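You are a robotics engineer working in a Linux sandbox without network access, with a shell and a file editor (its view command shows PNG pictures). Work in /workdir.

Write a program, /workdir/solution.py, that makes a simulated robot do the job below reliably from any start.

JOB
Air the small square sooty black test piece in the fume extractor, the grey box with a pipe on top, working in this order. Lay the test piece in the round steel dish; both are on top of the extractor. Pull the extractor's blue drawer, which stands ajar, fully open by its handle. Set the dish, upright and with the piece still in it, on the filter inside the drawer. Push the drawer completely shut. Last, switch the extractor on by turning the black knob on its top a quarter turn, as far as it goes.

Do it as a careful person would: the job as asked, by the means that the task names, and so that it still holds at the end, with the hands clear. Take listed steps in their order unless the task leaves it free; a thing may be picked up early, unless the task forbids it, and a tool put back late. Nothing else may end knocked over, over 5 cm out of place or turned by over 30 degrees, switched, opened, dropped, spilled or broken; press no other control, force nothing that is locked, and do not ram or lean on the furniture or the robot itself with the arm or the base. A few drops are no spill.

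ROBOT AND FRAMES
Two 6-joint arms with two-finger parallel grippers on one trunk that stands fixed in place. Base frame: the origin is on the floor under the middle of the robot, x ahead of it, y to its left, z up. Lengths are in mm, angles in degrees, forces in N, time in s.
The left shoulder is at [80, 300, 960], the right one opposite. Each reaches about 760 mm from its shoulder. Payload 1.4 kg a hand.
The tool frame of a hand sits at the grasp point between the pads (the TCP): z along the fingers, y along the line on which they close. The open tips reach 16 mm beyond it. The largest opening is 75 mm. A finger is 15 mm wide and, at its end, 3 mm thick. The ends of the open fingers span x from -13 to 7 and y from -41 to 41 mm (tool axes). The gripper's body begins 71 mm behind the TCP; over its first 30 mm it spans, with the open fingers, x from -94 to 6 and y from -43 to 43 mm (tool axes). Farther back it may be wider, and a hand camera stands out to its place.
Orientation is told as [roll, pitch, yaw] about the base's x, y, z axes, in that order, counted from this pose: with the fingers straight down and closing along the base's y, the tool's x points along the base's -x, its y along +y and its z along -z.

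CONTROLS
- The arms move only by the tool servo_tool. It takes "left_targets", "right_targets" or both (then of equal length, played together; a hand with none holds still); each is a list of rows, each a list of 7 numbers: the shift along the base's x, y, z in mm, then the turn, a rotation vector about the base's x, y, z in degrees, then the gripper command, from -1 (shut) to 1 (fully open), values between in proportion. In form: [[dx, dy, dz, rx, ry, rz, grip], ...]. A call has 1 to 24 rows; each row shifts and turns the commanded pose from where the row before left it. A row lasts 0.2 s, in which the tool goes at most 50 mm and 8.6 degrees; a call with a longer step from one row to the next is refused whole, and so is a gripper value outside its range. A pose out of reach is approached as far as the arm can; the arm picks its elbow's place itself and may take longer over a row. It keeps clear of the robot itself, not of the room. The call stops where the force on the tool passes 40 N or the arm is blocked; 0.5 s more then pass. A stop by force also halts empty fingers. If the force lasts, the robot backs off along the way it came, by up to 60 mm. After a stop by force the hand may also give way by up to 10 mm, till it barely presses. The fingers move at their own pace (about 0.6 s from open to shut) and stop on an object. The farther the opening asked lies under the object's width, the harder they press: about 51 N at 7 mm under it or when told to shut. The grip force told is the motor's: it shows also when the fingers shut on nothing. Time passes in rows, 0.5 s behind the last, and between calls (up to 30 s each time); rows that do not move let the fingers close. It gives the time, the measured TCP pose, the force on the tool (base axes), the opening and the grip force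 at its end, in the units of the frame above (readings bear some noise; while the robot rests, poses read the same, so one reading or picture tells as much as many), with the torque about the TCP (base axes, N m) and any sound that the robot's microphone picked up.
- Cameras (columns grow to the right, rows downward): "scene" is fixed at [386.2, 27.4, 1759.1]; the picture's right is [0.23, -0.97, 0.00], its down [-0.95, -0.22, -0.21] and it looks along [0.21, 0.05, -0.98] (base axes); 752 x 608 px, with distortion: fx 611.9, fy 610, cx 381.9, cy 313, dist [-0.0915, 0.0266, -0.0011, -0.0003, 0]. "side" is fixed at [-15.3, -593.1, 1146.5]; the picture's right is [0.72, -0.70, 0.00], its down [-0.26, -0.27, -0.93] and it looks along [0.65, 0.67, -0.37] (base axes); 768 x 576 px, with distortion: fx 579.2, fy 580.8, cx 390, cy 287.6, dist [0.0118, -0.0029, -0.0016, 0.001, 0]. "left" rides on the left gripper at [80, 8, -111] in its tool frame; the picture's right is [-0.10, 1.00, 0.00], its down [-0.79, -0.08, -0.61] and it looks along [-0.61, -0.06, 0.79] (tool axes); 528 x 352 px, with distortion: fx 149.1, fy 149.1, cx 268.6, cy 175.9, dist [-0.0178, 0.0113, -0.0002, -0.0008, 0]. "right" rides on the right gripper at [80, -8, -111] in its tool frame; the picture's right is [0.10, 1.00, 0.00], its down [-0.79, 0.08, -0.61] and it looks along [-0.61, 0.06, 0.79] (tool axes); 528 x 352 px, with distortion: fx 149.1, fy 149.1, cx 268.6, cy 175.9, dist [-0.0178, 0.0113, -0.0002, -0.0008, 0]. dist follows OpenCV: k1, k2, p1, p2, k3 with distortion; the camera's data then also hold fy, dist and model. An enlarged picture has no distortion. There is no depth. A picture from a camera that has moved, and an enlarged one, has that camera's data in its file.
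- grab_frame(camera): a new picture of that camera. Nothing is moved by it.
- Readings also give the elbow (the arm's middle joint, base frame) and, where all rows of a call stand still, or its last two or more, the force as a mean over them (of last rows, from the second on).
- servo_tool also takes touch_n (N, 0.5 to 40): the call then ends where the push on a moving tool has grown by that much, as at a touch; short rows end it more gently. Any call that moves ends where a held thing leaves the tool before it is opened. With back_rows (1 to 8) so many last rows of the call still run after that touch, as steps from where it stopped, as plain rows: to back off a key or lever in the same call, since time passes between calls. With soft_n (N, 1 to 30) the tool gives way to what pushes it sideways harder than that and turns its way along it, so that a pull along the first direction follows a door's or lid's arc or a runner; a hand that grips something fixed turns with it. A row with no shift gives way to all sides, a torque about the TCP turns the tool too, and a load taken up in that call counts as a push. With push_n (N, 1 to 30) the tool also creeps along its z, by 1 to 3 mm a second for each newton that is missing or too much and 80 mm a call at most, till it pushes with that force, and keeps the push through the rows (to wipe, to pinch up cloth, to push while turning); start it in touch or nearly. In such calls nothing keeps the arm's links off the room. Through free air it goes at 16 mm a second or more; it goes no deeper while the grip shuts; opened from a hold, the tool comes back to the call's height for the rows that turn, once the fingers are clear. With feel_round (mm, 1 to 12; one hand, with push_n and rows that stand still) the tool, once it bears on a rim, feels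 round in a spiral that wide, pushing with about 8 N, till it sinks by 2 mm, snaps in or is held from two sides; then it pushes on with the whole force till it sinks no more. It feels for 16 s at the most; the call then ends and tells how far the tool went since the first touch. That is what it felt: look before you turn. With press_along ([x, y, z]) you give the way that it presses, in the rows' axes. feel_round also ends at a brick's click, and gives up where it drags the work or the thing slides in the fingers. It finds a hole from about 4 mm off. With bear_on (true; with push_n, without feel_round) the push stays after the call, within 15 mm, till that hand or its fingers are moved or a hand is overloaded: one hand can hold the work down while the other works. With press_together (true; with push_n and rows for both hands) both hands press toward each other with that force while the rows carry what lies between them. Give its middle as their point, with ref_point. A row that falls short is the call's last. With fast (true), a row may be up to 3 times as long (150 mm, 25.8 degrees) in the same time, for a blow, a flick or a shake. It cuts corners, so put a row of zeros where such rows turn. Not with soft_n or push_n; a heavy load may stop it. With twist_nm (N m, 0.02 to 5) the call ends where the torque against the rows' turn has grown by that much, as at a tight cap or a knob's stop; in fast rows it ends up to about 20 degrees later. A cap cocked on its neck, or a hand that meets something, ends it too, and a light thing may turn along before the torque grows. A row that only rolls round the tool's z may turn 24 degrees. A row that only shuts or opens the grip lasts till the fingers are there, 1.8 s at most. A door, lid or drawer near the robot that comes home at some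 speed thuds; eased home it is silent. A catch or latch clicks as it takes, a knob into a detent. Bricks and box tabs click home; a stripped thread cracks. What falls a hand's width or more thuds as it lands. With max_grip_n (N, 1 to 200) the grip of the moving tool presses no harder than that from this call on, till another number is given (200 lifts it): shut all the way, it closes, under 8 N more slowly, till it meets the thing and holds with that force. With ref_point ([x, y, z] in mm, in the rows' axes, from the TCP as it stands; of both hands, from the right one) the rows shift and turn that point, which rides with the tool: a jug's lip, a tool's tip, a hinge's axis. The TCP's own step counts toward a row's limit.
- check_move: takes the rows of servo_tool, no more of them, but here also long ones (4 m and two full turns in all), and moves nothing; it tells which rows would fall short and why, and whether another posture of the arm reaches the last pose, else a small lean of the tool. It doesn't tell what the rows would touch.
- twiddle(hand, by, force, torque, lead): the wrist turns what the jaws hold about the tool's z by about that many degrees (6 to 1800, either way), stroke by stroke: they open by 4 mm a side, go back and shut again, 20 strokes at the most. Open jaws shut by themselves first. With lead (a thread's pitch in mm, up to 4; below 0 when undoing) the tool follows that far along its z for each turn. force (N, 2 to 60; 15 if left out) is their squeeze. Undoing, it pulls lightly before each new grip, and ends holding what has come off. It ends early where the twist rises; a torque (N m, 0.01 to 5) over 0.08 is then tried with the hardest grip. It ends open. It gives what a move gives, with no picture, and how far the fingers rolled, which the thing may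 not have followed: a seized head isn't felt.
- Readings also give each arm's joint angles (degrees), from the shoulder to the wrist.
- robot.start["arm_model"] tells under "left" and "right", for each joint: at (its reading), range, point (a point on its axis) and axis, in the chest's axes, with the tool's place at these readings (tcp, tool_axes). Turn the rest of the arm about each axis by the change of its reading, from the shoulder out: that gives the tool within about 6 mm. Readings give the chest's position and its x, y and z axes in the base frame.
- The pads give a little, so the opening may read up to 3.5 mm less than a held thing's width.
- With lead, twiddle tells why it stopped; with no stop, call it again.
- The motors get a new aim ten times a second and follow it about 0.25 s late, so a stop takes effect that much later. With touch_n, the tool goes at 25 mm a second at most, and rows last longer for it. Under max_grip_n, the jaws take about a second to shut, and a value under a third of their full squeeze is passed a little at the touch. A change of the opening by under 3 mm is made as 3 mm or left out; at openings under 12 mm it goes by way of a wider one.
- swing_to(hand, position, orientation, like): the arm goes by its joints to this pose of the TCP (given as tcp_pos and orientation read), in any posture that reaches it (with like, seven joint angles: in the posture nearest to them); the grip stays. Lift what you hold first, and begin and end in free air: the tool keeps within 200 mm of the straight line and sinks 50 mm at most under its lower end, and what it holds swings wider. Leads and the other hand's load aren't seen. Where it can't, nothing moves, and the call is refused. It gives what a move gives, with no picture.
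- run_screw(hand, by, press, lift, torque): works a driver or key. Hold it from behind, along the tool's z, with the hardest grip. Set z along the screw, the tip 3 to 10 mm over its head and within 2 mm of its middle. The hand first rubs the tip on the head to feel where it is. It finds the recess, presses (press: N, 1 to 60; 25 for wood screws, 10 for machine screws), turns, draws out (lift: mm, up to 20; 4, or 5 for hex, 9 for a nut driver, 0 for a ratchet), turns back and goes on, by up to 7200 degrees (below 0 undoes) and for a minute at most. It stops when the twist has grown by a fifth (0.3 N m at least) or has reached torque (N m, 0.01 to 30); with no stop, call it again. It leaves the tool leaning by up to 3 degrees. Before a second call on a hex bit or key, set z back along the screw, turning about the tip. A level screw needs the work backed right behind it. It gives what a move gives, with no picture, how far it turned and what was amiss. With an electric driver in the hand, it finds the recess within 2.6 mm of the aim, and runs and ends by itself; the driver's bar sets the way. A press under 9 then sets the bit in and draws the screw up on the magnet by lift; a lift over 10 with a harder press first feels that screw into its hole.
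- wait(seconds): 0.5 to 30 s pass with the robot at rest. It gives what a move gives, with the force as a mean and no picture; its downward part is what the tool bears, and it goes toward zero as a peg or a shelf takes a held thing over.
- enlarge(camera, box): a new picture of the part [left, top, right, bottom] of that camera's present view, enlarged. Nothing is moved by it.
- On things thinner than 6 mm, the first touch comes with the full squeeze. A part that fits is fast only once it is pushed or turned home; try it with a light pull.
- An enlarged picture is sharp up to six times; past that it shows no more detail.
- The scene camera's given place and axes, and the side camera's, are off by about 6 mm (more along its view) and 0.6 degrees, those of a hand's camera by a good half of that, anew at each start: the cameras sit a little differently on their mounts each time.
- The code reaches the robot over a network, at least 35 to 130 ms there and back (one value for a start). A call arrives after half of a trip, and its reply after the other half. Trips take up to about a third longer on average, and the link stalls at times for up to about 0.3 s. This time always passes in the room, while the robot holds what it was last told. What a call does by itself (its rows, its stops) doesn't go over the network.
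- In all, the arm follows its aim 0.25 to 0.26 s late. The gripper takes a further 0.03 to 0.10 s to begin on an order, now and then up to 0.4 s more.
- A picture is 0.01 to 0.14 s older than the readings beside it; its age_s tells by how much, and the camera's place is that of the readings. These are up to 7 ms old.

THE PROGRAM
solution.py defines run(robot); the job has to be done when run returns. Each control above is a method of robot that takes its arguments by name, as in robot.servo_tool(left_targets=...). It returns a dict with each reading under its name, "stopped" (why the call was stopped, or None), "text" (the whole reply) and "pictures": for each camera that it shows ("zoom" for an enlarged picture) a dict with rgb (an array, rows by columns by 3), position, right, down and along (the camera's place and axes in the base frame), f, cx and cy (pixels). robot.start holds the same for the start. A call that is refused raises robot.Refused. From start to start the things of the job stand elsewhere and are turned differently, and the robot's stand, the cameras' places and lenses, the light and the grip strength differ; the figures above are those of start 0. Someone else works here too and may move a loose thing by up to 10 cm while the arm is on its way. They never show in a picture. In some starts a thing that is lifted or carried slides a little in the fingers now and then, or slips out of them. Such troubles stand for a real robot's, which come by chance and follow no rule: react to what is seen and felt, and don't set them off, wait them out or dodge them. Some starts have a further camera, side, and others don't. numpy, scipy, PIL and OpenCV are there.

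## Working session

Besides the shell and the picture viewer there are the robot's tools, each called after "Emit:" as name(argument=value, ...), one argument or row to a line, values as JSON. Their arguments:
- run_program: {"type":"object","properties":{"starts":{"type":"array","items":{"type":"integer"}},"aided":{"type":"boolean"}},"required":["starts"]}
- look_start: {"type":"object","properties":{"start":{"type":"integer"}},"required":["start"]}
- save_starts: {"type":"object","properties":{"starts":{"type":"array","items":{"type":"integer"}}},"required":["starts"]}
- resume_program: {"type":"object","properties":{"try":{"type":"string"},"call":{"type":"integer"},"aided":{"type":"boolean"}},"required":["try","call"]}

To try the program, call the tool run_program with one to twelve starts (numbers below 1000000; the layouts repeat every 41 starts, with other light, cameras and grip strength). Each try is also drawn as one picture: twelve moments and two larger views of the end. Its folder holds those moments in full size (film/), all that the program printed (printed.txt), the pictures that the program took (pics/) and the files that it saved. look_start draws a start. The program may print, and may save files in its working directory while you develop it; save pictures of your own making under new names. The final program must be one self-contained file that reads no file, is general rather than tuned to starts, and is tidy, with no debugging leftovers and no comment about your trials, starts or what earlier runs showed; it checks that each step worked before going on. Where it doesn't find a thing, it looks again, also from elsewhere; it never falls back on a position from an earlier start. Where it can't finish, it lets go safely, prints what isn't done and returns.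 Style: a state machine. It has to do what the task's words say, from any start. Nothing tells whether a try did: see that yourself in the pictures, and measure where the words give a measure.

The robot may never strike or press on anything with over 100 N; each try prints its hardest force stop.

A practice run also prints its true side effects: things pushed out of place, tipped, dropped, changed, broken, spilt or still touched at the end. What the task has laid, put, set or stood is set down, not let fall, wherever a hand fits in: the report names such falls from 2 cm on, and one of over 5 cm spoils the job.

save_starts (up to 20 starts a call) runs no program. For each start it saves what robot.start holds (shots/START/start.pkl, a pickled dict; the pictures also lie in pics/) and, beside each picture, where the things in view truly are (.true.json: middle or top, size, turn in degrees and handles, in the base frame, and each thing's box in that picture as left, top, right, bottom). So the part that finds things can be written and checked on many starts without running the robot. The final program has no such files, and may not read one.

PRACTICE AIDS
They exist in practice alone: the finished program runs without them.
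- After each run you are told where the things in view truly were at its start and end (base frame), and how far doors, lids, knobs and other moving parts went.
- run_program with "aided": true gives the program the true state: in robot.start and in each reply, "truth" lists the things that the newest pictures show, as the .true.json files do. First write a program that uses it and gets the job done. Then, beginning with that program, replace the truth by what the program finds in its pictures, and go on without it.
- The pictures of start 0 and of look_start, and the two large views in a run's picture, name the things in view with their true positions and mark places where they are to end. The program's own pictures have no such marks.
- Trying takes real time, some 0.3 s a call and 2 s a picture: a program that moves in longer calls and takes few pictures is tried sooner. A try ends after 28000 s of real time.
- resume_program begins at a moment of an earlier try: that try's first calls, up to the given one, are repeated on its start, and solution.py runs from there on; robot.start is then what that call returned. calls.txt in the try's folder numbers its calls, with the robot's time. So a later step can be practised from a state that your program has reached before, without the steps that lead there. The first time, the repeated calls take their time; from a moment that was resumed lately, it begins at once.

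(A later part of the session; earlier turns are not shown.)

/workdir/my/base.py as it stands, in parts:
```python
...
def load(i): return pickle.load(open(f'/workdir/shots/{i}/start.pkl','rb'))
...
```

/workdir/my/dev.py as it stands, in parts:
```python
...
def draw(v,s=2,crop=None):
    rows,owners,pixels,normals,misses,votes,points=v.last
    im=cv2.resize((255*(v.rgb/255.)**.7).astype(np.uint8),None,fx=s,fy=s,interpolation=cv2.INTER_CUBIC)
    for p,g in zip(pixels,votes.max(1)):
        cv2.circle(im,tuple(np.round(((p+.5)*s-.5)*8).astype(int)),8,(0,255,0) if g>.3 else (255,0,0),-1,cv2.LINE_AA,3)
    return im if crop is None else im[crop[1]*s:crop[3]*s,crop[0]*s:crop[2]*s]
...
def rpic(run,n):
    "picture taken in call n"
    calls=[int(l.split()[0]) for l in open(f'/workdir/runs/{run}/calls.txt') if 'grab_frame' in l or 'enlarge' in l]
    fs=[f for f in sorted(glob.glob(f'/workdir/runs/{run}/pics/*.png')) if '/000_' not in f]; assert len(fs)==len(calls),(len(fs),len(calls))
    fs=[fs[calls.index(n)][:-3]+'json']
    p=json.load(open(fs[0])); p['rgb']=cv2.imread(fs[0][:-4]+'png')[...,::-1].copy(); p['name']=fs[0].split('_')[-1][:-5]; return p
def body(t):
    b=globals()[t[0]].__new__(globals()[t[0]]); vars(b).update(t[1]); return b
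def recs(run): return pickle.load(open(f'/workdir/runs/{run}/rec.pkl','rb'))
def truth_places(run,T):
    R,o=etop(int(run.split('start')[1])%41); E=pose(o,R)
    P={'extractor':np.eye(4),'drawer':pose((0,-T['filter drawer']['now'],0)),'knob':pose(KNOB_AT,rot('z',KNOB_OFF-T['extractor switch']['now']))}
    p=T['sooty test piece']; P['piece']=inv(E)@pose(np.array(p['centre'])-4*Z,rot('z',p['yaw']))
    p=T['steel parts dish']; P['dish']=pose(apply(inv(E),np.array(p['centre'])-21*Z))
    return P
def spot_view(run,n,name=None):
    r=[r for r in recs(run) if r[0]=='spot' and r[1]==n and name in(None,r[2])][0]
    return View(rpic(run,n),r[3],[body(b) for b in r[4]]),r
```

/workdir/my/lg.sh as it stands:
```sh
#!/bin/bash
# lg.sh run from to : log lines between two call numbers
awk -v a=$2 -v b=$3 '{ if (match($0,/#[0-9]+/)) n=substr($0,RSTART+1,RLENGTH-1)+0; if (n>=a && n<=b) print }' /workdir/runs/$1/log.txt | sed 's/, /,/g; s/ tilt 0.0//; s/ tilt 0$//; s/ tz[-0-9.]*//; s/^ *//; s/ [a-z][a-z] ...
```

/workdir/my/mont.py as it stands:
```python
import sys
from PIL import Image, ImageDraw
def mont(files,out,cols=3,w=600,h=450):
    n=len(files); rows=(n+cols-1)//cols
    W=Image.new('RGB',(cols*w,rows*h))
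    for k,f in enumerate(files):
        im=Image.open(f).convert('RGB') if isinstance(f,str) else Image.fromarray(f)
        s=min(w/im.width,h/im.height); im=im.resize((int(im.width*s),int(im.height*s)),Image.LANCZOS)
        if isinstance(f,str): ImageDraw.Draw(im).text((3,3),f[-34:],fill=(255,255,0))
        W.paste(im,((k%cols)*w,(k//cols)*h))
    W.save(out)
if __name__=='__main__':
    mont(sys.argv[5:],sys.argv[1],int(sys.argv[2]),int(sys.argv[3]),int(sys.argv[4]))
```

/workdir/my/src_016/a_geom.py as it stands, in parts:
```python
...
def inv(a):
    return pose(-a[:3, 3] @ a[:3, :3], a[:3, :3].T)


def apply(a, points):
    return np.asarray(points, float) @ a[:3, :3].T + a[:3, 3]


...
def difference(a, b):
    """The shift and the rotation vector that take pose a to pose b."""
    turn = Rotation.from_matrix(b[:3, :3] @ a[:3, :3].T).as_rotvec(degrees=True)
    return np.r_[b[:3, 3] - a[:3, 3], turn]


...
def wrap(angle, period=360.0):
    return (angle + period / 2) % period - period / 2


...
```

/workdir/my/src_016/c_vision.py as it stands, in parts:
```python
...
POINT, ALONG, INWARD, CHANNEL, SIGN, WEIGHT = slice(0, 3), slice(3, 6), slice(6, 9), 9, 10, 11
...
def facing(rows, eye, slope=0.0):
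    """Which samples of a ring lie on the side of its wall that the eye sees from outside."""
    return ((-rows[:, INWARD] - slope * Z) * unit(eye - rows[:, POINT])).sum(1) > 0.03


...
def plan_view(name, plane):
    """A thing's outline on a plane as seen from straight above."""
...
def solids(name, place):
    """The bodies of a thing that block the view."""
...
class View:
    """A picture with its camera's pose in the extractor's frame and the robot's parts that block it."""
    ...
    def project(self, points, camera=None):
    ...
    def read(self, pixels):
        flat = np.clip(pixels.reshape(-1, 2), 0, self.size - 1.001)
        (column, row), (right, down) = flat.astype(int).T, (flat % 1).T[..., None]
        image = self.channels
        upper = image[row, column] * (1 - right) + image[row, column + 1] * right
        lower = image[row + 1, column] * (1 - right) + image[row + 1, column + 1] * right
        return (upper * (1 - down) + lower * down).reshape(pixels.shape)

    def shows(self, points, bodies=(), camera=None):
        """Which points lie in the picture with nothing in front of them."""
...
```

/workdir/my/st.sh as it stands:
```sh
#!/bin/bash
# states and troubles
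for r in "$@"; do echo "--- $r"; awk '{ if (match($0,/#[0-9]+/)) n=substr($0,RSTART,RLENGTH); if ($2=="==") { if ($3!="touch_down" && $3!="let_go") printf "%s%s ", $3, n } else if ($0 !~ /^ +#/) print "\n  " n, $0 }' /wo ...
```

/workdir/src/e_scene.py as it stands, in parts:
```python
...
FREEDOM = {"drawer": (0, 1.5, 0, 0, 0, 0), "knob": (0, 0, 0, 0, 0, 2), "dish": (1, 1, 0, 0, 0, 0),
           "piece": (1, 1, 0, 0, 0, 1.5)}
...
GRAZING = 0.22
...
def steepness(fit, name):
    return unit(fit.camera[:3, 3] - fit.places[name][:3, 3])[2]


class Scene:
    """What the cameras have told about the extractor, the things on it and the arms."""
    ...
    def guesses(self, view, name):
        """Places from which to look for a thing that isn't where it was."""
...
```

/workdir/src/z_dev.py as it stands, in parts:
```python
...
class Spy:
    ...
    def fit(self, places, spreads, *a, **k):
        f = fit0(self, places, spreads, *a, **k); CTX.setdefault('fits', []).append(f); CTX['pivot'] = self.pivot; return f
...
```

```bash
cd /workdir/my && ./st.sh $(cd ../runs; ls -d 019*) | grep -v real; ./lg.sh 019_start13 60 165 150 | grep -v "n1 d" | head -120
```

```text
--- 019_start13
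survey take_piece#8 
  #25 [62s] TAKE_PIECE: the left arm was stopped: stopped in row 11 (left hand): the held thing left the tool; the commanded pose is now the measured one
take_piece#28 lay_piece#49 
  #50 [105s] LAY_PIECE: the left arm was stopped: stopped in row 6 (left hand): the held thing left the tool; the commanded pose is now the measured one
take_piece#53 lay_piece#73 open_drawer#87 take_dish#114 set_dish#130 shut_drawer#149 turn_knob#174 
  #194 [391s] The job is done.
--- 019_start14
survey take_piece#8 lay_piece#31 open_drawer#44 take_dish#65 set_dish#82 shut_drawer#100 turn_knob#124 
  #145 [339s] The job is done.
--- 019_start16
survey take_piece#9 lay_piece#26 open_drawer#41 take_dish#62 set_dish#77 shut_drawer#94 turn_knob#117 
  #138 [341s] The job is done.
--- 019_start17
survey take_piece#9 lay_piece#34 open_drawer#46 take_dish#66 set_dish#82 shut_drawer#102 turn_knob#125 
  #147 [336s] The job is done.
--- 019_start18
survey take_piece#9 lay_piece#26 open_drawer#39 take_dish#62 set_dish#78 shut_drawer#98 turn_knob#122 
  #143 [339s] The job is done.
--- 019_start37
survey take_piece#9 draw_piece_nearer#11 push_piece_nearer#11 take_piece#26 draw_piece_nearer#28 take_piece#51 lay_piece#71 open_drawer#83 take_dish#106 set_dish#124 shut_drawer#144 turn_knob#166 
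  #190 [433s] The job is done.
--- 019_start71
survey take_piece#9 draw_piece_nearer#11 take_piece#36 lay_piece#54 open_drawer#66 take_dish#87 set_dish#103 shut_drawer#121 turn_knob#144 
  #166 [393s] The job is done.
--- 019_start78
survey take_piece#9 draw_piece_nearer#11 push_piece_nearer#11 take_piece#26 draw_piece_nearer#28 take_piece#53 lay_piece#78 open_drawer#95 take_dish#117 set_dish#135 
  #136 [332s] SET_DISH: the left arm was stopped: stopped in row 6 (left hand): the held thing left the tool; the commanded pose is now the measured one
take_dish#139 set_dish#165 shut_drawer#183 turn_knob#209 
  #232 [503s] The job is done.
#60 look l  jump [0.1,-1.2,0.6,0.0,0.3,-0.1] ex0.71/106 di0.50/104 pi0.94/45
#60 spot dish hand True 0.50/104 [-0.2,11.3,0.0] yaw 0 true [1.5,11.3,0.0] yaw 3
#60 spot piece hand True 0.94/45 [-45.6,152.7,0.0] yaw -8 true [-45.1,152.7,0.0] yaw -8
#61 l n4 d[-2,0,-47] at [-51.7,152.5,54.8] q[1,62,48,32,-34,-36] F[0,0,2] o75.1 
#63 look l  jump [-0.7,-0.2,0.4,0.0,0.1,0.1] ex0.75/78 di0.45/66 pi0.93/45
#63 spot dish hand True 0.44/66 [-1.1,10.5,0.0] yaw 0 true [1.5,11.3,0.0] yaw 3
#63 spot piece hand True 0.93/45 [-46.6,152.3,0.0] yaw -8 true [-45.1,152.7,0.0] yaw -8
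#64 l n4 d[-3,0,-20] at [-54.2,150.2,32.3] q[1,63,50,30,-35,-36] F[8,0,1] o75.1 
#65 l n4 d[6,-2,22] at [-51.6,151.1,37.1] q[1,63,50,30,-35,-35] F[3,1,-3] o75.1 
#66 l n6 d[-5,4,-32] at [-55.8,150.9,21.7] q[1,63,53,27,-34,-36] F[-7,-2,0] o75.1 
#67 l n3 d[3,-4,4] at [-52.2,151.4,23.9] q[1,64,51,28,-34,-36] F[-8,0,1] o75.1 
#68 l n5 d[-2,3,-14] at [-53.5,153.3,15.6] q[1,65,51,27,-34,-36] F[1,0,3] o75.1 
#69 l n4 d[-1,0,-7] at [-52.0,154.4,15.8] q[1,65,52,26,-35,-36] F[8,1,4] o74.8 
#70 l n6 d[0,0,0] at [-51.7,154.7,14.8] q[1,65,52,25,-35,-36] F[-3,2,3] o49.0 
#71 l n12 d[14,-2,62] at [-52.4,154.4,33.7] q[1,64,49,29,-35,-36] F[-1,0,-4] o49.0 
#73 load piece 0.63/29  0.63/29  0.92/36  [-0.7,-0.3,5.6,0.6,9.4,-0.1] [-45.0,154.0,16.1] yaw -1 tilt 9.8 true [-44.4,154.9,17.0] yaw -1 tilt 1
#73 look l  jump [-0.2,-0.3,-1.8,-0.1,-0.2,-0.0] ex0.70/53 di0.37/67
[145s] == lay_piece
#74 l n19 d[-74,-134,41] at [-11.3,7.4,81.0] q[-19,39,87,4,-1,-1] F[6,-1,-2] o49.0 
#76 load piece 0.79/36  0.74/30  0.55/58  [1.0,-0.0,-0.6,-0.1,-0.8,0.3] [-4.9,10.2,62.3] yaw 25 tilt 7.4 true [-4.1,14.1,65.0] yaw 26 tilt 1
#76 look l  jump [0.2,2.7,-1.0,0.2,0.1,-0.1] ex0.89/76 di0.66/89
#76 spot dish hand True 0.66/89 [0.8,10.4,0.0] yaw 0 true [1.5,11.3,0.0] yaw 3
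#77 l n8 d[-3,-6,-49] at [-7.5,6.6,48.5] q[-20,42,89,-2,-1,0] F[1,0,1] o49.0 
#78 l n5 d[2,3,-13] at [-7.8,6.9,35.1] q[-19,44,90,-4,-2,0] F[1,-1,1] o49.0 
#79 l n3 d[-1,0,-5] at [-8.1,6.7,30.7] q[-19,44,90,-5,-2,0] F[0,0,0] o49.0 
#80 l n3 d[-1,0,-5] at [-7.8,8.0,29.2] q[-19,44,91,-6,-2,0] F[0,-1,1] o49.0 
#81 l n3 d[0,0,-4] at [-4.7,7.9,29.4] q[-20,45,91,-8,-2,0] F[3,0,1] o49.0 
[165s] == let_go
#82 l n4 d[-8,2,-9] at [-5.1,8.5,28.3] q[-19,45,91,-8,-2,0] F[-2,0,2] o49.0 
#83 l n6 d[0,0,0] at [-5.6,8.2,27.7] q[-19,45,91,-8,-2,0] F[0,1,1] o62.2 
#84 l n9 d[7,-3,77] at [-6.2,8.3,81.6] q[-19,39,87,2,-2,0] F[0,-1,-2] o62.2 
#85 l n23 d[-300,201,99] at [-356.9,-60.2,191.9] q[0,4,98,78,1,0] F[1,-1,0] o62.2 
#86 spot dish fixed True 0.77/114 [1.9,11.6,0.0] yaw 0 true [1.5,11.3,0.0] yaw 3
#87 spot piece fixed True 0.75/40 [4.2,11.3,13.5] yaw 26 true [2.9,11.3,14.0] yaw 25
[176s] == open_drawer
#88 spot drawer fixed True 0.54/168 0.39/170 [0.0,-61.7,0.0] yaw 0 true 60.0
#89 r n6 d[0,0,0] at [68.4,-486.8,184.7] q[0,4,100,77,0,0] F[0,0,0] o36.0 
#90 r n15 d[-8,76,-186] at [10.9,-438.9,0.6] q[-3,22,131,29,26,-22] F[1,1,1] o36.0 
#91 r n15 d[55,36,-123] at [23.8,-373.8,-124.8] q[-6,59,127,-18,47,-41] F[1,0,3] o36.0 
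#93 look r  jump [0.5,-0.9,2.3,0.3,-0.3,0.7] ex0.83/78 dr0.75/62 di0.37/72
#94 r n4 d[7,29,-30] at [5.0,-350.0,-149.1] q[0,66,124,-27,46,-50] F[-1,0,2] o36.0 
#96 look r  jump [3.0,-1.8,-0.5,-0.0,-0.1,0.1] ex0.86/67 dr0.76/57 di0.39/20
#97 r n3 d[-1,9,-10] at [0.3,-345.5,-159.0] q[2,68,124,-30,44,-52] F[0,-1,3] o36.0 
#98 r n2 d[5,1,8] at [-1.9,-346.0,-157.9] q[2,68,124,-31,44,-52] F[1,0,-3] o36.0 
#99 r n3 d[11,-2,5] at [7.5,-338.2,-153.6] q[1,67,123,-30,44,-52] F[0,0,-6] o36.0 
#100 r n2 d[-7,2,0] at [2.5,-341.8,-153.6] q[2,67,124,-31,44,-52] F[-2,0,-2] o36.0 
#101 r n5 d[6,17,-24] at [-2.1,-322.8,-170.4] q[5,71,120,-35,43,-56] F[-1,-2,4] o36.0 
#102 r n2 d[-7,0,3] at [-8.0,-328.8,-171.5] q[5,71,121,-34,43,-56] F[0,0,0] o36.0 
#103 r n6 d[0,0,0] at [-7.8,-326.2,-167.8] q[5,71,121,-34,44,-56] F[0,1,-1] o11.9 
#104 r n21 d[-164,-159,2] at [-7.1,-550.0,-168.1] q[-42,72,131,5,44,12] F[2,4,2] o11.9 
#105 r n11 d[-4,-3,-1] at [-6.6,-554.6,-168.1] q[-44,72,130,7,43,14] F[2,4,4] o11.9 
#106 r n11 d[-3,-4,0] at [-6.4,-559.7,-168.0] q[-45,73,129,9,43,16] F[3,3,3] o11.9 
#107 r n13 d[-4,-4,0] at [-7.4,-565.0,-167.9] q[-47,73,128,11,42,18] F[3,4,4] o11.9 
#108 r n11 d[-4,-3,1] at [-7.1,-570.2,-168.0] q[-48,74,127,14,41,20] F[2,4,2] o11.9 
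#109 r n13 d[-4,-4,0] at [-7.7,-574.5,-167.9] q[-50,74,126,16,41,22] F[5,5,3] o11.9 
#110 r n14 d[-3,-4,0] at [-7.8,-574.8,-168.1] q[-50,75,125,17,41,24] F[7,11,1] o11.9 
[226s] == let_go
#111 r n4 d[10,8,4] at [-7.7,-572.9,-167.7] q[-50,76,125,18,42,25] F[0,-1,1] o11.9 
#112 r n6 d[0,0,0] at [-6.3,-575.2,-169.6] q[-50,76,124,18,41,25] F[1,0,2] o35.7 
#113 r n7 d[-4,-32,23] at [9.9,-599.7,-149.4] q[-56,71,122,29,38,31] F[0,1,-2] o35.7 
#114 spot drawer fixed True 0.61/234 0.33/236 [0.0,-300.2,0.0] yaw 0 true 300.0
[234s] == take_dish
#115 spot dish fixed True 0.72/114 [2.0,11.8,0.0] yaw 0 true [1.5,11.3,0.0] yaw 3
#116 spot piece fixed True 0.74/40 [3.8,12.4,13.5] yaw 25 true [2.9,11.3,14.0] yaw 25
#117 l n6 d[0,0,0] at [-357.6,-59.6,193.6] q[0,3,98,78,1,0] F[0,0,-2] o28.2 
#118 l n23 d[221,-181,-83] at [-75.1,-31.6,114.8] q[-22,37,72,54,-10,-83] F[-4,1,-1] o28.2 
#120 look l  jump [-0.8,2.1,1.1,0.1,0.3,0.0] ex0.78/102 dr0.44/56 di0.62/99 pi0.71/40
#120 spot dish hand True 0.62/99 [1.9,11.9,0.0] yaw 0 true [1.5,11.3,0.0] yaw 3
#120 spot piece hand True 0.71/40 [3.2,12.2,13.5] yaw 26 true [2.9,11.3,14.0] yaw 25
#121 l n3 d[5,-1,-47] at [-69.3,-25.7,74.0] q[-22,41,74,48,-10,-83] F[0,0,2] o28.2 
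#123 look l  jump [1.8,-0.3,0.4,-0.2,0.1,-0.3] ex0.75/72 dr0.68/19 di0.56/88 pi0.74/40
#123 spot dish hand True 0.56/88 [2.0,12.4,0.0] yaw 0 true [1.5,11.3,0.0] yaw 3
#123 spot piece hand True 0.74/40 [3.7,12.7,13.5] yaw 26 true [2.9,11.3,14.0] yaw 25
#124 l n3 d[3,2,-14] at [-65.3,-24.3,60.9] q[-22,43,74,46,-10,-83] F[0,0,2] o28.2 
#125 l n6 d[6,0,-25] at [-61.8,-20.9,32.7] q[-22,46,75,43,-10,-83] F[-1,0,1] o28.2 
#126 l n4 d[4,-5,11] at [-58.7,-20.5,35.0] q[-22,46,75,42,-10,-83] F[-4,2,0] o28.2 
#127 l n6 d[0,0,0] at [-58.8,-21.5,34.8] q[-22,46,75,43,-10,-83] F[-2,0,0] o3.7 
#128 l n10 d[16,-6,50] at [-65.3,-23.6,47.0] q[-22,46,72,48,-10,-83] F[0,1,-7] o3.7 
#130 load dish 0.57/79  0.58/80  0.53/80  [-1.4,0.2,2.1,2.5,0.0,0.3] [-5.6,7.5,5.1] yaw -1 tilt 4.6 true [-6.3,7.8,4.0] yaw 1 tilt 6
#130 look l  jump [-0.2,1.3,-0.6,-0.2,0.5,0.1] ex0.80/57 dr0.62/14
[263s] == set_dish
#131 l n20 d[-175,-200,10] at [-44.6,-280.3,64.1] q[-54,38,81,42,-4,-63] F[5,-5,-4] o3.7 
#132 l n20 d[-88,-57,-184] at [-72.2,-379.9,-107.3] q[-67,56,93,11,0,-54] F[-2,6,-1] o3.7 
#134 load dish 0.58/80  0.55/79  0.58/80  [-0.3,-0.1,0.3,0.3,0.4,0.1] [-4.3,-364.7,-145.9] yaw -15 tilt 1.6 true [-7.0,-363.4,-146.0] yaw -13 tilt 2
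#134 look l  jump [-2.7,1.0,-1.4,0.3,0.1,-0.5] dr0.66/88
#135 l n3 d[10,-3,-27] at [-67.9,-374.7,-139.0] q[-66,62,91,6,0,-55] F[-2,4,1] o3.7 
#137 load dish 0.61/80  0.56/79  0.60/80  [-0.0,0.2,0.4,0.0,-0.1,0.0] [1.1,-359.5,-176.1] yaw -15 tilt 0.2 true [-0.6,-357.1,-175.0] yaw -13
#137 look l  jump [0.1,2.1,-1.0,-0.8,0.3,-0.0] dr0.68/92
#138 l n3 d[-2,-2,-8] at [-64.9,-377.2,-143.4] q[-66,62,91,4,1,-55] F[-2,4,-2] o3.7 
#139 l n3 d[-3,5,-6] at [-69.3,-375.8,-148.7] q[-67,63,91,4,2,-54] F[0,0,-3] o3.7 
#140 l n4 d[3,-3,-8] at [-68.6,-374.4,-158.1] q[-66,65,91,3,1,-55] F[-2,2,-2] o3.7 
#141 l n3 d[0,-1,-4] at [-66.3,-375.3,-160.4] q[-66,65,90,2,1,-55] F[-3,4,2] o3.7 
#142 l n3 d[0,-1,-4] at [-64.7,-375.6,-160.0] q[-66,65,90,2,2,-55] F[-4,6,2] o3.7 
[288s] == let_go
#143 l n8 d[-16,20,-17] at [-66.5,-376.8,-161.2] q[-66,66,89,3,1,-55] F[-1,2,3] o3.7 
#144 l n6 d[0,0,0] at [-66.6,-376.8,-161.2] q[-66,66,89,3,1,-54] F[1,0,0] o27.5 
#145 l n9 d[-17,13,62] at [-83.8,-379.2,-107.3] q[-68,54,97,7,2,-53] F[2,-4,-3] o27.5 
#146 l n20 d[78,137,241] at [-122.1,-230.8,137.7] q[-50,23,87,54,5,-40] F[2,-6,2] o27.5 
#147 l n20 d[-48,282,49] at [-357.3,-58.9,191.3] q[0,4,99,77,1,0] F[3,-1,1] o27.5 
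#148 spot dish fixed True 0.71/120 [1.8,-358.7,-195.0] yaw -15 true [2.9,-356.4,-195.0] yaw -12
#149 spot piece fixed True 0.66/40 [5.1,-359.5,-181.5] yaw 10 true [5.1,-357.1,-181.0] yaw 10
[309s] == shut_drawer
#150 spot drawer fixed True 0.59/234 0.37/236 [0.0,-297.5,0.0] yaw 0 true 300.0
#151 r n4 d[3,3,9] at [10.0,-596.6,-138.6] q[-54,65,129,21,36,23] F[0,-2,-3] o35.7 
#153 look r  jump [5.5,8.1,-1.7,1.4,-0.5,-0.1] ex0.74/107 dr0.69/57
#154 r n2 d[-6,14,-10] at [2.8,-587.3,-147.2] q[-53,67,130,19,36,22] F[-2,-3,-1] o35.7 
#156 look r  jump [3.7,2.4,-1.4,0.2,-0.1,0.5] ex0.76/107 dr0.67/57
#157 r n3 d[2,10,-7] at [-2.1,-579.0,-156.3] q[-51,69,130,15,36,19] F[-1,-2,1] o35.7 
#158 r n2 d[5,-6,4] at [-0.6,-578.5,-153.8] q[-51,68,130,15,37,20] F[0,1,0] o35.7 
#159 r n6 d[2,23,-19] at [-9.8,-562.6,-170.0] q[-46,72,131,8,39,15] F[-1,-1,2] o35.7 
#160 r n2 d[6,-7,1] at [-7.8,-562.2,-170.3] q[-46,72,131,8,39,15] F[-1,1,-1] o35.7 
#161 r n6 d[0,0,0] at [-6.8,-563.0,-171.3] q[-47,72,131,7,39,15] F[1,1,0] o11.2 
#162 r n14 d[94,81,-4] at [-6.8,-449.3,-171.6] q[-16,70,134,-24,47,-27] F[-4,-2,0] o11.2 
#163 r n14 d[114,123,-6] at [-11.0,-282.2,-170.9] q[10,72,113,-30,42,-62] F[-5,-5,6] o11.2 
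#164 r n10 d[2,4,-2] at [-11.2,-276.2,-170.8] q[11,72,112,-30,41,-63] F[-3,-4,6] o11.2 
#165 r n11 d[3,4,0] at [-11.5,-271.5,-170.7] q[11,72,111,-30,41,-63] F[-4,-4,6] o11.2 
```

```bash
cd /workdir/my && ./lg.sh 019_start13 20 34 170 | grep -v "n1 d"; ./lg.sh 019_start13 45 56 170 | grep -v "n1 d";  ./lg.sh 019_start78 128 165 170 | grep -v "n1 d"; ./lg.sh 019_start78 17 28 170 | grep -v "n1 d"
```

```text
#20 l n3 d[1,-4,10] at [-49.1,153.9,37.7] q[1,66,44,34,-35,-38] F[0,1,-2] o75.1 
#21 l n6 d[-4,2,-33] at [-48.9,155.1,25.6] q[1,66,47,30,-36,-37] F[-12,-1,0] o75.1 
#22 l n4 d[3,-1,-9] at [-48.4,154.9,14.6] q[1,67,46,30,-36,-37] F[-7,0,1] o75.1 
#23 l n5 d[-3,0,-9] at [-46.5,156.2,14.5] q[1,68,46,29,-36,-37] F[-14,-1,3] o75.1 
#24 l n6 d[0,0,0] at [-46.2,156.3,13.6] q[1,68,46,29,-36,-38] F[-8,0,2] o49.0 
#25 l n11 d[12,-2,57] at [-41.6,160.8,47.3] q[1,66,43,32,-36,-38] F[1,0,0] o0.0 stopped in row 11 (left hand): the held thing left the tool; the commanded pose is now the
[62s] TAKE_PIECE: the left arm was stopped: stopped in row 11 (left hand): the held thing left the tool; the commanded pose is now the measured one
[62s] == let_go
#26 l n2 d[1,-1,4] at [-42.1,160.4,46.5] q[1,66,43,32,-36,-38] F[6,0,-1] o0.0 
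#27 l n6 d[0,0,0] at [-41.8,160.7,47.1] q[1,66,43,32,-36,-38] F[0,0,1] o74.8 
#28 l n10 d[-3,0,46] at [-42.0,158.9,97.3] q[1,68,28,46,-37,-38] F[-13,-2,-2] o74.8 
[67s] == take_piece
#29 spot dish fixed True 0.70/114 [2.0,11.7,0.0] yaw 0 true [1.5,11.3,0.0] yaw 3
#30 spot piece fixed False 0.53/40 0.52/40 [-37.5,161.0,0.0] yaw -3 true [-40.2,156.3,0.0] yaw -3
#31 l n13 d[-104,44,14] at [-147.7,117.1,107.3] q[1,40,71,40,-16,-25] F[10,1,1] o74.8 
#32 l n13 d[-281,23,72] at [-359.5,-62.5,185.1] q[0,4,100,76,0,0] F[3,0,2] o74.8 
#33 spot piece fixed True 0.82/40 [-38.9,156.8,0.0] yaw -3 true [-40.2,156.3,0.0] yaw -3
#34 l n13 d[278,-20,-81] at [-151.2,114.4,107.7] q[1,39,71,42,-16,-25] F[-12,-1,-2] o74.8 
#45 l n4 d[-1,0,-7] at [-46.8,156.3,14.2] q[1,68,45,30,-36,-38] F[-12,-1,3] o74.8 
#46 l n6 d[0,0,0] at [-47.1,157.3,15.0] q[1,68,45,30,-36,-38] F[-7,1,3] o49.0 
#47 l n12 d[13,-2,64] at [-47.3,155.5,31.7] q[1,68,42,34,-36,-38] F[-6,0,-5] o49.0 
#49 load piece 0.66/29  0.61/30  0.82/32  [-0.3,-0.3,4.8,-0.1,8.9,0.1] [-40.6,154.9,13.4] yaw -3 tilt 9.4 true [-40.9,157.0,16.0] yaw -3 tilt 1
#49 look l  jump [0.3,1.2,-0.3,0.1,-0.7,0.1] ex0.63/48 di0.35/69
[102s] == lay_piece
#50 l n20 d[-82,-130,37] at [-44.9,155.5,90.5] q[1,64,37,41,-36,-38] F[0,0,0] o0.0 stopped in row 6 (left hand): the held thing left the tool; the commanded pose is now t
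[105s] LAY_PIECE: the left arm was stopped: stopped in row 6 (left hand): the held thing left the tool; the commanded pose is now the measured one
[105s] == let_go
#51 l n3 d[-1,-1,-7] at [-45.7,154.6,87.6] q[1,64,38,41,-36,-38] F[7,0,1] o0.0 
#52 l n6 d[0,0,0] at [-46.1,155.7,88.2] q[1,64,38,41,-36,-38] F[2,0,0] o75.1 
#53 l n10 d[-10,3,70] at [-54.4,148.9,145.2] q[1,63,26,54,-37,-38] F[-1,-1,-1] o75.1 
[110s] == take_piece
#54 spot dish fixed True 0.69/114 [1.9,11.8,0.0] yaw 0 true [1.5,11.3,0.0] yaw 3
#55 spot piece fixed False 0.53/40 0.52/40 [-37.8,155.2,0.0] yaw -3 true [-45.1,152.7,0.0] yaw -8
#56 l n24 d[-370,64,30] at [-359.3,-61.7,187.4] q[0,3,101,76,1,0] F[3,-2,1] o75.1 
#128 l n3 d[4,1,11] at [-28.3,-124.3,55.4] q[-27,60,51,31,-21,-47] F[2,-1,-1] o28.1 
#129 l n2 d[2,0,8] at [-26.1,-123.0,62.4] q[-27,60,49,32,-21,-47] F[-12,7,-1] o28.1 
#130 l n8 d[2,2,-41] at [-23.8,-117.3,33.1] q[-27,63,50,29,-21,-48] F[0,-1,2] o28.1 
#131 l n6 d[0,0,0] at [-23.6,-115.0,30.9] q[-27,63,51,28,-21,-48] F[-2,0,1] o3.6 
#132 l n14 d[22,-7,71] at [-29.9,-117.0,37.3] q[-27,63,48,33,-21,-48] F[-7,3,-7] o3.6 
#133 l n5 d[3,-5,17] at [-26.6,-117.1,50.9] q[-27,62,47,33,-21,-47] F[4,-2,-6] o3.6 
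#135 load dish 0.43/81  0.49/80  0.47/80  [-0.8,-0.1,0.4,-0.1,-0.6,0.5] [10.3,-60.7,19.3] yaw -0 tilt 0.8 true [8.6,-60.8,15.0] yaw -27 tilt 2
#135 look l  jump [-0.3,-0.4,-4.6,-0.1,0.3,0.3] ex0.90/40 dr0.82/47
[329s] == set_dish
#136 l n18 d[-171,-176,13] at [-8.5,-124.5,111.0] q[-28,58,44,33,-20,-47] F[4,-2,2] o0.0 stopped in row 6 (left hand): the held thing left the tool; the commanded pose is
[332s] SET_DISH: the left arm was stopped: stopped in row 6 (left hand): the held thing left the tool; the commanded pose is now the measured one
[332s] == let_go
#137 l n5 d[-4,3,-16] at [-14.4,-125.3,96.6] q[-28,58,45,34,-20,-46] F[-14,7,-2] o0.0 
#138 l n6 d[0,0,0] at [-14.1,-126.4,96.6] q[-28,58,45,34,-20,-46] F[0,-1,0] o28.1 
#139 l n9 d[-18,-5,67] at [-24.1,-137.0,144.5] q[-29,55,40,43,-20,-46] F[-1,1,-4] o28.1 
[336s] == take_dish
#140 spot dish fixed True 0.73/56 [8.7,-69.4,0.0] yaw -1 true [7.9,-70.0,0.0] yaw -22
#141 spot piece fixed False 0.57/40 0.69/27 [45.8,-66.1,13.5] yaw 18 true [23.4,-55.9,14.0] yaw 24
#142 spot piece fixed False 0.48/40 0.43/37 [45.8,-66.1,13.5] yaw 18 true [23.4,-55.9,14.0] yaw 24
#143 l n22 d[-288,328,26] at [-456.4,-109.0,185.1] q[0,4,99,76,0,0] F[3,-1,2] o28.1 
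#144 r n18 d[21,-58,87] at [60.2,-617.2,-46.2] q[-38,20,150,-10,8,-62] F[0,1,-2] o35.6 
#145 r n18 d[1,36,167] at [35.5,-592.1,124.8] q[-32,-8,128,45,10,-52] F[-2,0,0] o35.6 
#146 r n18 d[-15,83,61] at [-37.1,-541.6,183.9] q[0,3,101,77,0,0] F[-3,0,-1] o35.6 
#147 spot piece fixed True 0.78/40 0.94/21 [24.6,-56.1,13.5] yaw 24 true [23.4,-55.9,14.0] yaw 24
#148 r n6 d[0,0,0] at [-36.7,-541.2,184.4] q[0,4,100,77,0,0] F[-4,-1,-1] o27.8 
#149 r n22 d[280,356,-74] at [-79.9,-94.0,113.6] q[35,58,42,37,3,30] F[-7,-5,-2] o27.8 
#151 look r  jump [-2.0,1.2,-2.6,0.2,0.1,0.4] ex0.73/103 di0.68/80 pi0.59/45
#151 spot dish hand True 0.66/80 [7.9,-69.7,0.0] yaw -1 true [7.9,-70.0,0.0] yaw -22
#151 spot piece hand False 0.64/45 0.57/45 [24.6,-56.1,13.5] yaw 24 true [23.4,-55.9,14.0] yaw 24
#152 r n3 d[7,-11,-53] at [-73.4,-93.9,64.5] q[34,60,48,31,4,31] F[2,2,1] o27.8 
#154 look r  jump [-3.7,0.5,0.6,0.3,-0.2,0.2] ex0.71/91 di0.59/92 pi0.77/50
#154 spot dish hand True 0.59/92 [7.7,-70.1,0.0] yaw -1 true [7.9,-70.0,0.0] yaw -22
#154 spot piece hand True 0.77/50 [24.7,-54.0,13.5] yaw 24 true [23.4,-55.9,14.0] yaw 24
#155 r n3 d[9,-5,-5] at [-65.9,-91.4,54.6] q[33,62,47,30,5,31] F[-3,-1,0] o27.8 
#156 r n3 d[0,4,17] at [-68.7,-90.2,53.9] q[33,62,48,29,5,31] F[10,6,-2] o27.8 
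#157 r n2 d[2,-4,7] at [-65.2,-90.9,60.3] q[33,61,48,29,5,31] F[1,0,-2] o27.8 
#158 r n10 d[1,-5,-50] at [-60.2,-92.7,29.1] q[32,63,50,26,5,32] F[-7,-3,0] o27.8 
#159 r n4 d[3,5,11] at [-59.7,-85.9,38.0] q[32,64,47,27,5,31] F[4,2,0] o27.8 
#160 r n3 d[0,1,10] at [-60.1,-86.0,36.9] q[33,64,48,26,5,31] F[8,4,-2] o27.8 
#161 r n6 d[0,0,0] at [-59.5,-84.0,39.4] q[33,64,48,25,5,31] F[6,4,0] o2.6 
#162 r n12 d[16,8,57] at [-62.1,-88.9,47.0] q[33,62,48,28,4,31] F[4,1,-7] o2.6 
#163 r n4 d[2,-3,6] at [-61.7,-92.0,53.2] q[33,62,46,31,5,31] F[-3,-2,-6] o2.6 
#165 load dish 0.47/85  0.48/85  0.46/86  [-0.5,-0.3,1.4,-2.1,1.6,0.9] [3.6,-79.9,9.0] yaw -1 tilt 5.1 true [2.9,-79.2,9.0] yaw -24 tilt 6
#165 look r  jump [-1.2,-2.4,-3.3,-0.1,0.4,0.3] ex0.68/64
[394s] == set_dish
#17 l n4 d[-4,8,-46] at [-49.5,156.9,65.9] q[-1,78,39,-7,-16,68] F[5,0,1] o40.0 
#19 look l  jump [2.6,-2.4,-0.4,0.0,-0.1,-0.4] ex0.68/69 pi0.92/45
#19 spot dish hand False 0.51/22 0.00/0 [-43.2,-67.2,0.0] yaw 0 true [15.0,-58.7,0.0] yaw -27
#19 spot piece hand True 0.92/45 [-37.5,121.8,0.0] yaw 7 true [-37.4,122.3,0.0] yaw 7
#20 l n3 d[1,3,-8] at [-48.5,155.3,50.7] q[-1,80,39,-8,-16,68] F[-5,0,3] o40.0 
#21 l n3 d[0,0,-12] at [-48.7,156.4,36.3] q[-1,82,37,-8,-17,68] F[-7,0,3] o40.0 
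#22 l n5 d[-2,-3,-14] at [-48.0,155.3,27.9] q[-1,83,37,-10,-17,68] F[-2,-1,3] o40.0 
#23 l n4 d[3,0,3] at [-47.6,155.9,26.7] q[-1,83,38,-11,-16,68] F[-14,0,3] o40.0 
#24 l n13 d[-17,-24,9] at [-46.8,135.2,27.4] q[-3,77,51,-20,-14,69] F[10,1,-2] o39.8 
[78s] == let_go
#25 l n3 d[2,6,3] at [-47.4,136.0,28.2] q[-2,77,51,-20,-14,69] F[3,0,-2] o40.0 
#26 l n7 d[1,6,58] at [-50.7,136.4,76.7] q[-2,70,53,-14,-14,69] F[16,-2,-4] o40.0 
[82s] == take_piece
#27 spot dish fixed True 0.73/120 0.14/120 [16.1,-58.4,0.0] yaw 0 true [15.0,-58.7,0.0] yaw -27
#28 spot piece fixed True 0.91/35 0.71/27 [-32.3,114.3,0.0] yaw 16 true [-33.1,113.9,0.0] yaw 16
[87s] == draw_piece_nearer
```

```bash
cd /workdir/my && cat s1.py; cat > t20.py <<'E'
from dev import *
out=[]
def dark(v,f):
    "share of the rim of the top that is much darker inside than outside"
    P=f.places; pl=P['piece']
    rows=plan_view('piece',np.eye(4)); bodies=[b for o in P if o!='piece' for b in solids(o,P[o])]
    eye=apply(inv(pl),f.camera[:3,3])
    inner=rows[:,POINT]*(.72,.72,1); outer=rows[:,POINT]-6*rows[:,INWARD]
    outer[facing(rows,eye),2]=0
    inner,outer=apply(pl,inner),apply(pl,outer); ok=v.shows(inner,bodies)&v.shows(outer,bodies)
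    if ok.sum()<5: return 0,0,1
    a,b=(v.read(v.project(p[ok]))[:,0] for p in (inner,outer))
    r=np.percentile(a,75)/(b+1)
    return (r<.75).mean(),ok.sum(),np.median(r)
for run in sys.argv[2:]:
    for r in recs(run):
        if r[0]!='spot' or r[2]!='piece': continue
        v=View(rpic(run,r[1]),r[3],[body(b) for b in r[4]]); sc=Scene(None); sc.places=dict(r[5]); T=truth_places(run,r[-1])['piece']
        for k,g in enumerate([T]+sc.guesses(v,'piece')):
            f=v.fit({**sc.places,'piece':g},{'piece':6*np.array(FREEDOM['piece'])})
            if f.seen['piece']<18 or steepness(f,'piece')<GRAZING: continue
            d=difference(T,f.places['piece']); err=np.linalg.norm(d[:3])+abs(wrap(d[5],90))*.4
            out.append((run,r[1],rpic(run,r[1])['name'] if k==0 else '',k,err,f.support['piece'],f.seen['piece'],*dark(v,f),f.places['piece'][:3,3]))
pickle.dump(out,open(sys.argv[1],'wb'))
E
export OMP_NUM_THREADS=1; (python3 t20.py /tmp/p1.pkl $(cd ../runs; ls -d 015* 016*) &  python3 t20.py /tmp/p2.pkl $(cd ../runs; ls -d 018* 019*); wait); cat > t21.py <<'E'
import pickle,numpy as np
D=pickle.load(open('/tmp/p1.pkl','rb'))+pickle.load(open('/tmp/p2.pkl','rb'))
T=[d for d in D if d[3]==0 and d[4]<6 and d[6]>=24]; F=[d for d in D if d[4]>25 and d[6]>=24]
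print(len(T),len(F))
s=lambda d:f"{d[0]}:{d[1]} {d[2]} e{d[4]:.0f} {d[5]:.2f}/{d[6]} dark {d[7]:.2f}/{d[8]} {d[9]:.2f} {d[10].round()}"
print('true low support');[print(s(d)) for d in sorted(T,key=lambda d:d[5])[:14]]
print('true low dark');[print(s(d)) for d in sorted(T,key=lambda d:d[7])[:10]]
print('false high support');[print(s(d)) for d in sorted(F,key=lambda d:-d[5])[:10]]
print('false high dark');[print(s(d)) for d in sorted([d for d in F if d[5]>.4],key=lambda d:-d[7])[:14]]
E
python3 t21.py
```

```text
# s1.py name run... : redo recorded spots
from dev import *
name=sys.argv[1]
for run in sys.argv[2:]:
    run,*rng=run.split(':'); lo,hi=map(int,rng) if rng else (0,9999)
    for r in recs(run):
        if r[0]=='spot' and r[2]==name and lo<=r[1]<=hi:
            p=rpic(run,r[1]); v=View(p,r[3],[body(b) for b in r[4]],r[3] if p['name'] in ARM_BASE else None); sc=Scene(None); sc.places=dict(r[5]); F=[]
            f0=v.fit; v.fit=lambda *a:(F.append(f0(*a)),F[-1])[1]
            ok=sc.spot(v,name); T=truth_places(run,r[-1])[name]; F.sort(key=lambda f:-merit(f,name))
            d=lambda f:np.r_[f.places[name][:3,3]-T[:3,3],0 if name=='dish' else wrap(yaw_of(f.places[name])-yaw_of(T),90 if name=='piece' else 360)]
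            bad=[f for f in F if np.linalg.norm(d(f)-d(F[0]))>10]
            print(run,r[1],p['name'],ok,f"{F[0].support[name]:.2f}/{F[0].seen[name]}",d(F[0]),*[f"| {f.support[name]:.2f}/{f.seen[name]}" for f in bad[:1]])
322 791
true low support
016_start0:73 left e2 0.03/45 dark 0.00/56 1.06 [-103.   86.    0.]
016_start0:13 left e6 0.06/45 dark 0.00/56 1.21 [-110.   87.    0.]
018_start5:107 zoom e2 0.56/40 dark 1.00/56 0.30 [  19. -360. -181.]
018_start5:103 zoom e2 0.57/40 dark 1.00/56 0.30 [  19. -360. -181.]
018_start12:11 zoom e1 0.58/40 dark 1.00/56 0.64 [-54. 140.   0.]
016_start38:86 zoom e3 0.58/40 dark 1.00/56 0.32 [   9. -358. -181.]
016_start38:82 zoom e2 0.58/40 dark 1.00/56 0.33 [  10. -356. -181.]
018_start5:108 zoom e1 0.60/45 dark 1.00/56 0.34 [  20. -358. -181.]
018_start8:92 zoom e6 0.62/40 dark 1.00/56 0.35 [   0. -363. -181.]
019_start37:143 zoom e1 0.62/40 dark 1.00/56 0.33 [  12. -357. -181.]
019_start78:123 left e3 0.62/45 dark 1.00/56 0.40 [ 27. -54.  14.]
018_start5:74 left e1 0.63/40 dark 1.00/56 0.28 [  9. -36.  14.]
019_start78:126 left e2 0.63/45 dark 0.79/56 0.60 [ 27. -54.  14.]
016_start32:32 zoom e2 0.63/40 dark 1.00/56 0.29 [-48. -98.  14.]
true low dark
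016_start0:13 left e6 0.06/45 dark 0.00/56 1.21 [-110.   87.    0.]
016_start0:73 left e2 0.03/45 dark 0.00/56 1.06 [-103.   86.    0.]
018_start2:89 left e2 0.63/40 dark 0.69/42 0.68 [-18.  18.  14.]
019_start78:141 zoom e1 0.69/27 dark 0.78/37 0.57 [ 25. -56.  14.]
019_start78:126 left e2 0.63/45 dark 0.79/56 0.60 [ 27. -54.  14.]
015_start32:35 left e1 0.86/45 dark 0.80/56 0.66 [-162.  147.    0.]
019_start78:154 right e1 0.75/50 dark 0.82/56 0.64 [ 24. -55.  14.]
015_start32:68 left e2 0.86/45 dark 0.84/56 0.65 [-162.  147.    0.]
015_start32:57 left e1 0.85/45 dark 0.86/56 0.66 [-162.  147.    0.]
016_start38:87 zoom e4 0.73/45 dark 0.87/55 0.38 [  13. -356. -181.]
false high support
019_start37:108  e91 0.79/24 dark 0.84/32 0.38 [  -9. -142.    0.]
019_start78:119  e102 0.79/26 dark 0.81/37 0.61 [  -9. -141.    0.]
019_start78:58  e238 0.77/26 dark 0.78/37 0.55 [  -9. -141.    0.]
019_start78:11  e267 0.77/24 dark 0.70/33 0.61 [  -9. -141.    0.]
018_start37:11  e268 0.76/24 dark 0.84/32 0.21 [  -9. -142.    0.]
019_start37:11  e268 0.76/24 dark 0.84/32 0.21 [  -9. -142.    0.]
018_start37:112  e266 0.76/24 dark 0.84/32 0.21 [  -9. -142.    0.]
019_start37:83  e91 0.76/24 dark 0.84/32 0.22 [  -9. -142.    0.]
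019_start78:56  e266 0.76/27 dark 0.74/34 0.29 [  43. -142.    0.]
018_start37:147  e266 0.75/24 dark 0.84/32 0.21 [  -9. -142.    0.]
false high dark
015_start32:37  e305 0.44/25 dark 1.00/34 0.62 [-120. -138.    0.]
015_start32:95  e304 0.43/25 dark 1.00/34 0.60 [-120. -138.    0.]
018_start5:108  e612 0.68/28 dark 1.00/29 0.20 [-140.  200.    0.]
015_start32:84  e305 0.42/25 dark 0.97/35 0.62 [-120. -138.    0.]
015_start32:103  e306 0.44/25 dark 0.97/35 0.64 [-120. -139.    0.]
015_start32:26  e304 0.40/25 dark 0.97/34 0.61 [-121. -138.    0.]
015_start32:73  e304 0.43/25 dark 0.97/34 0.62 [-121. -138.    0.]
015_start32:18  e304 0.41/25 dark 0.94/36 0.61 [-122. -138.    0.]
015_start32:92  e304 0.42/25 dark 0.94/35 0.63 [-121. -138.    0.]
018_start8:93  e428 0.46/27 dark 0.94/35 0.28 [-171.  -32.    0.]
015_start32:51  e305 0.43/25 dark 0.91/35 0.66 [-120. -138.    0.]
015_start0:41  e233 0.52/24 dark 0.85/27 0.24 [-117. -132.    0.]
015_start0:55  e232 0.51/24 dark 0.85/27 0.24 [-117. -132.    0.]
015_start0:77  e233 0.51/24 dark 0.85/27 0.24 [-117. -132.    0.]
```

```bash
cd /workdir/my && cat >> t21.py <<'E'
print('FULL')
for lo,hi in ((24,30),(30,36),(36,99)):
    print(lo,hi); [print(s(d)) for d in sorted([d for d in F if lo<=d[6]<hi],key=lambda d:-d[5]-.5*d[7])[:5]]
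E
python3 t21.py | sed -n '/FULL/,$p'; cat > v2.py <<'E'
from dev import *
ims=[]
for a in sys.argv[1:]:
    run,n,*nm=a.split(':'); v,r=spot_view(run,int(n),'piece'); name=r[2]; P=truth_places(run,r[-1])
    f=v.fit({**r[5],name:P[name]},{name:3*np.array(FREEDOM[name])}); c=v.project(P[name][:3,3]).astype(int)
    ims.append(draw(v,4,(max(c[0]-50,0),max(c[1]-50,0),c[0]+50,c[1]+50)))
mont(ims,'/tmp/a.png',4,390,390)
E
OMP_NUM_THREADS=1 python3 v2.py 018_start12:11 018_start5:103 016_start38:82 018_start8:92 019_start37:143 016_start32:32 018_start71:23 019_start78:123
```

```text
FULL
24 30
019_start37:108  e91 0.79/24 dark 0.84/32 0.38 [  -9. -142.    0.]
019_start78:119  e102 0.79/26 dark 0.81/37 0.61 [  -9. -141.    0.]
018_start37:11  e268 0.76/24 dark 0.84/32 0.21 [  -9. -142.    0.]
019_start37:11  e268 0.76/24 dark 0.84/32 0.21 [  -9. -142.    0.]
018_start5:108  e612 0.68/28 dark 1.00/29 0.20 [-140.  200.    0.]
30 36
019_start17:46  e105 0.55/30 dark 0.71/41 0.69 [  -9. -141.    0.]
019_start78:56  e236 0.50/33 dark 0.78/37 0.33 [ -17. -142.    0.]
019_start37:144  e412 0.46/30 dark 0.85/39 0.27 [-141.  -40.    0.]
019_start16:94  e105 0.56/30 dark 0.38/39 1.30 [  26. -268. -195.]
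018_start5:108  e604 0.53/33 dark 0.39/33 0.84 [-104.  200.    0.]
36 99
016_start0:13  e53 0.67/45 dark 0.75/56 0.61 [-70. 121.   0.]
018_start5:112  e156 0.65/40 dark 0.77/56 0.26 [-108. -434. -195.]
019_start17:68  e466 0.71/40 dark 0.57/56 0.42 [-107. -437. -195.]
019_start17:102  e149 0.72/40 dark 0.55/56 0.43 [-107. -437. -195.]
016_start10:78  e316 0.71/40 dark 0.54/56 0.35 [-108. -284. -195.]
```

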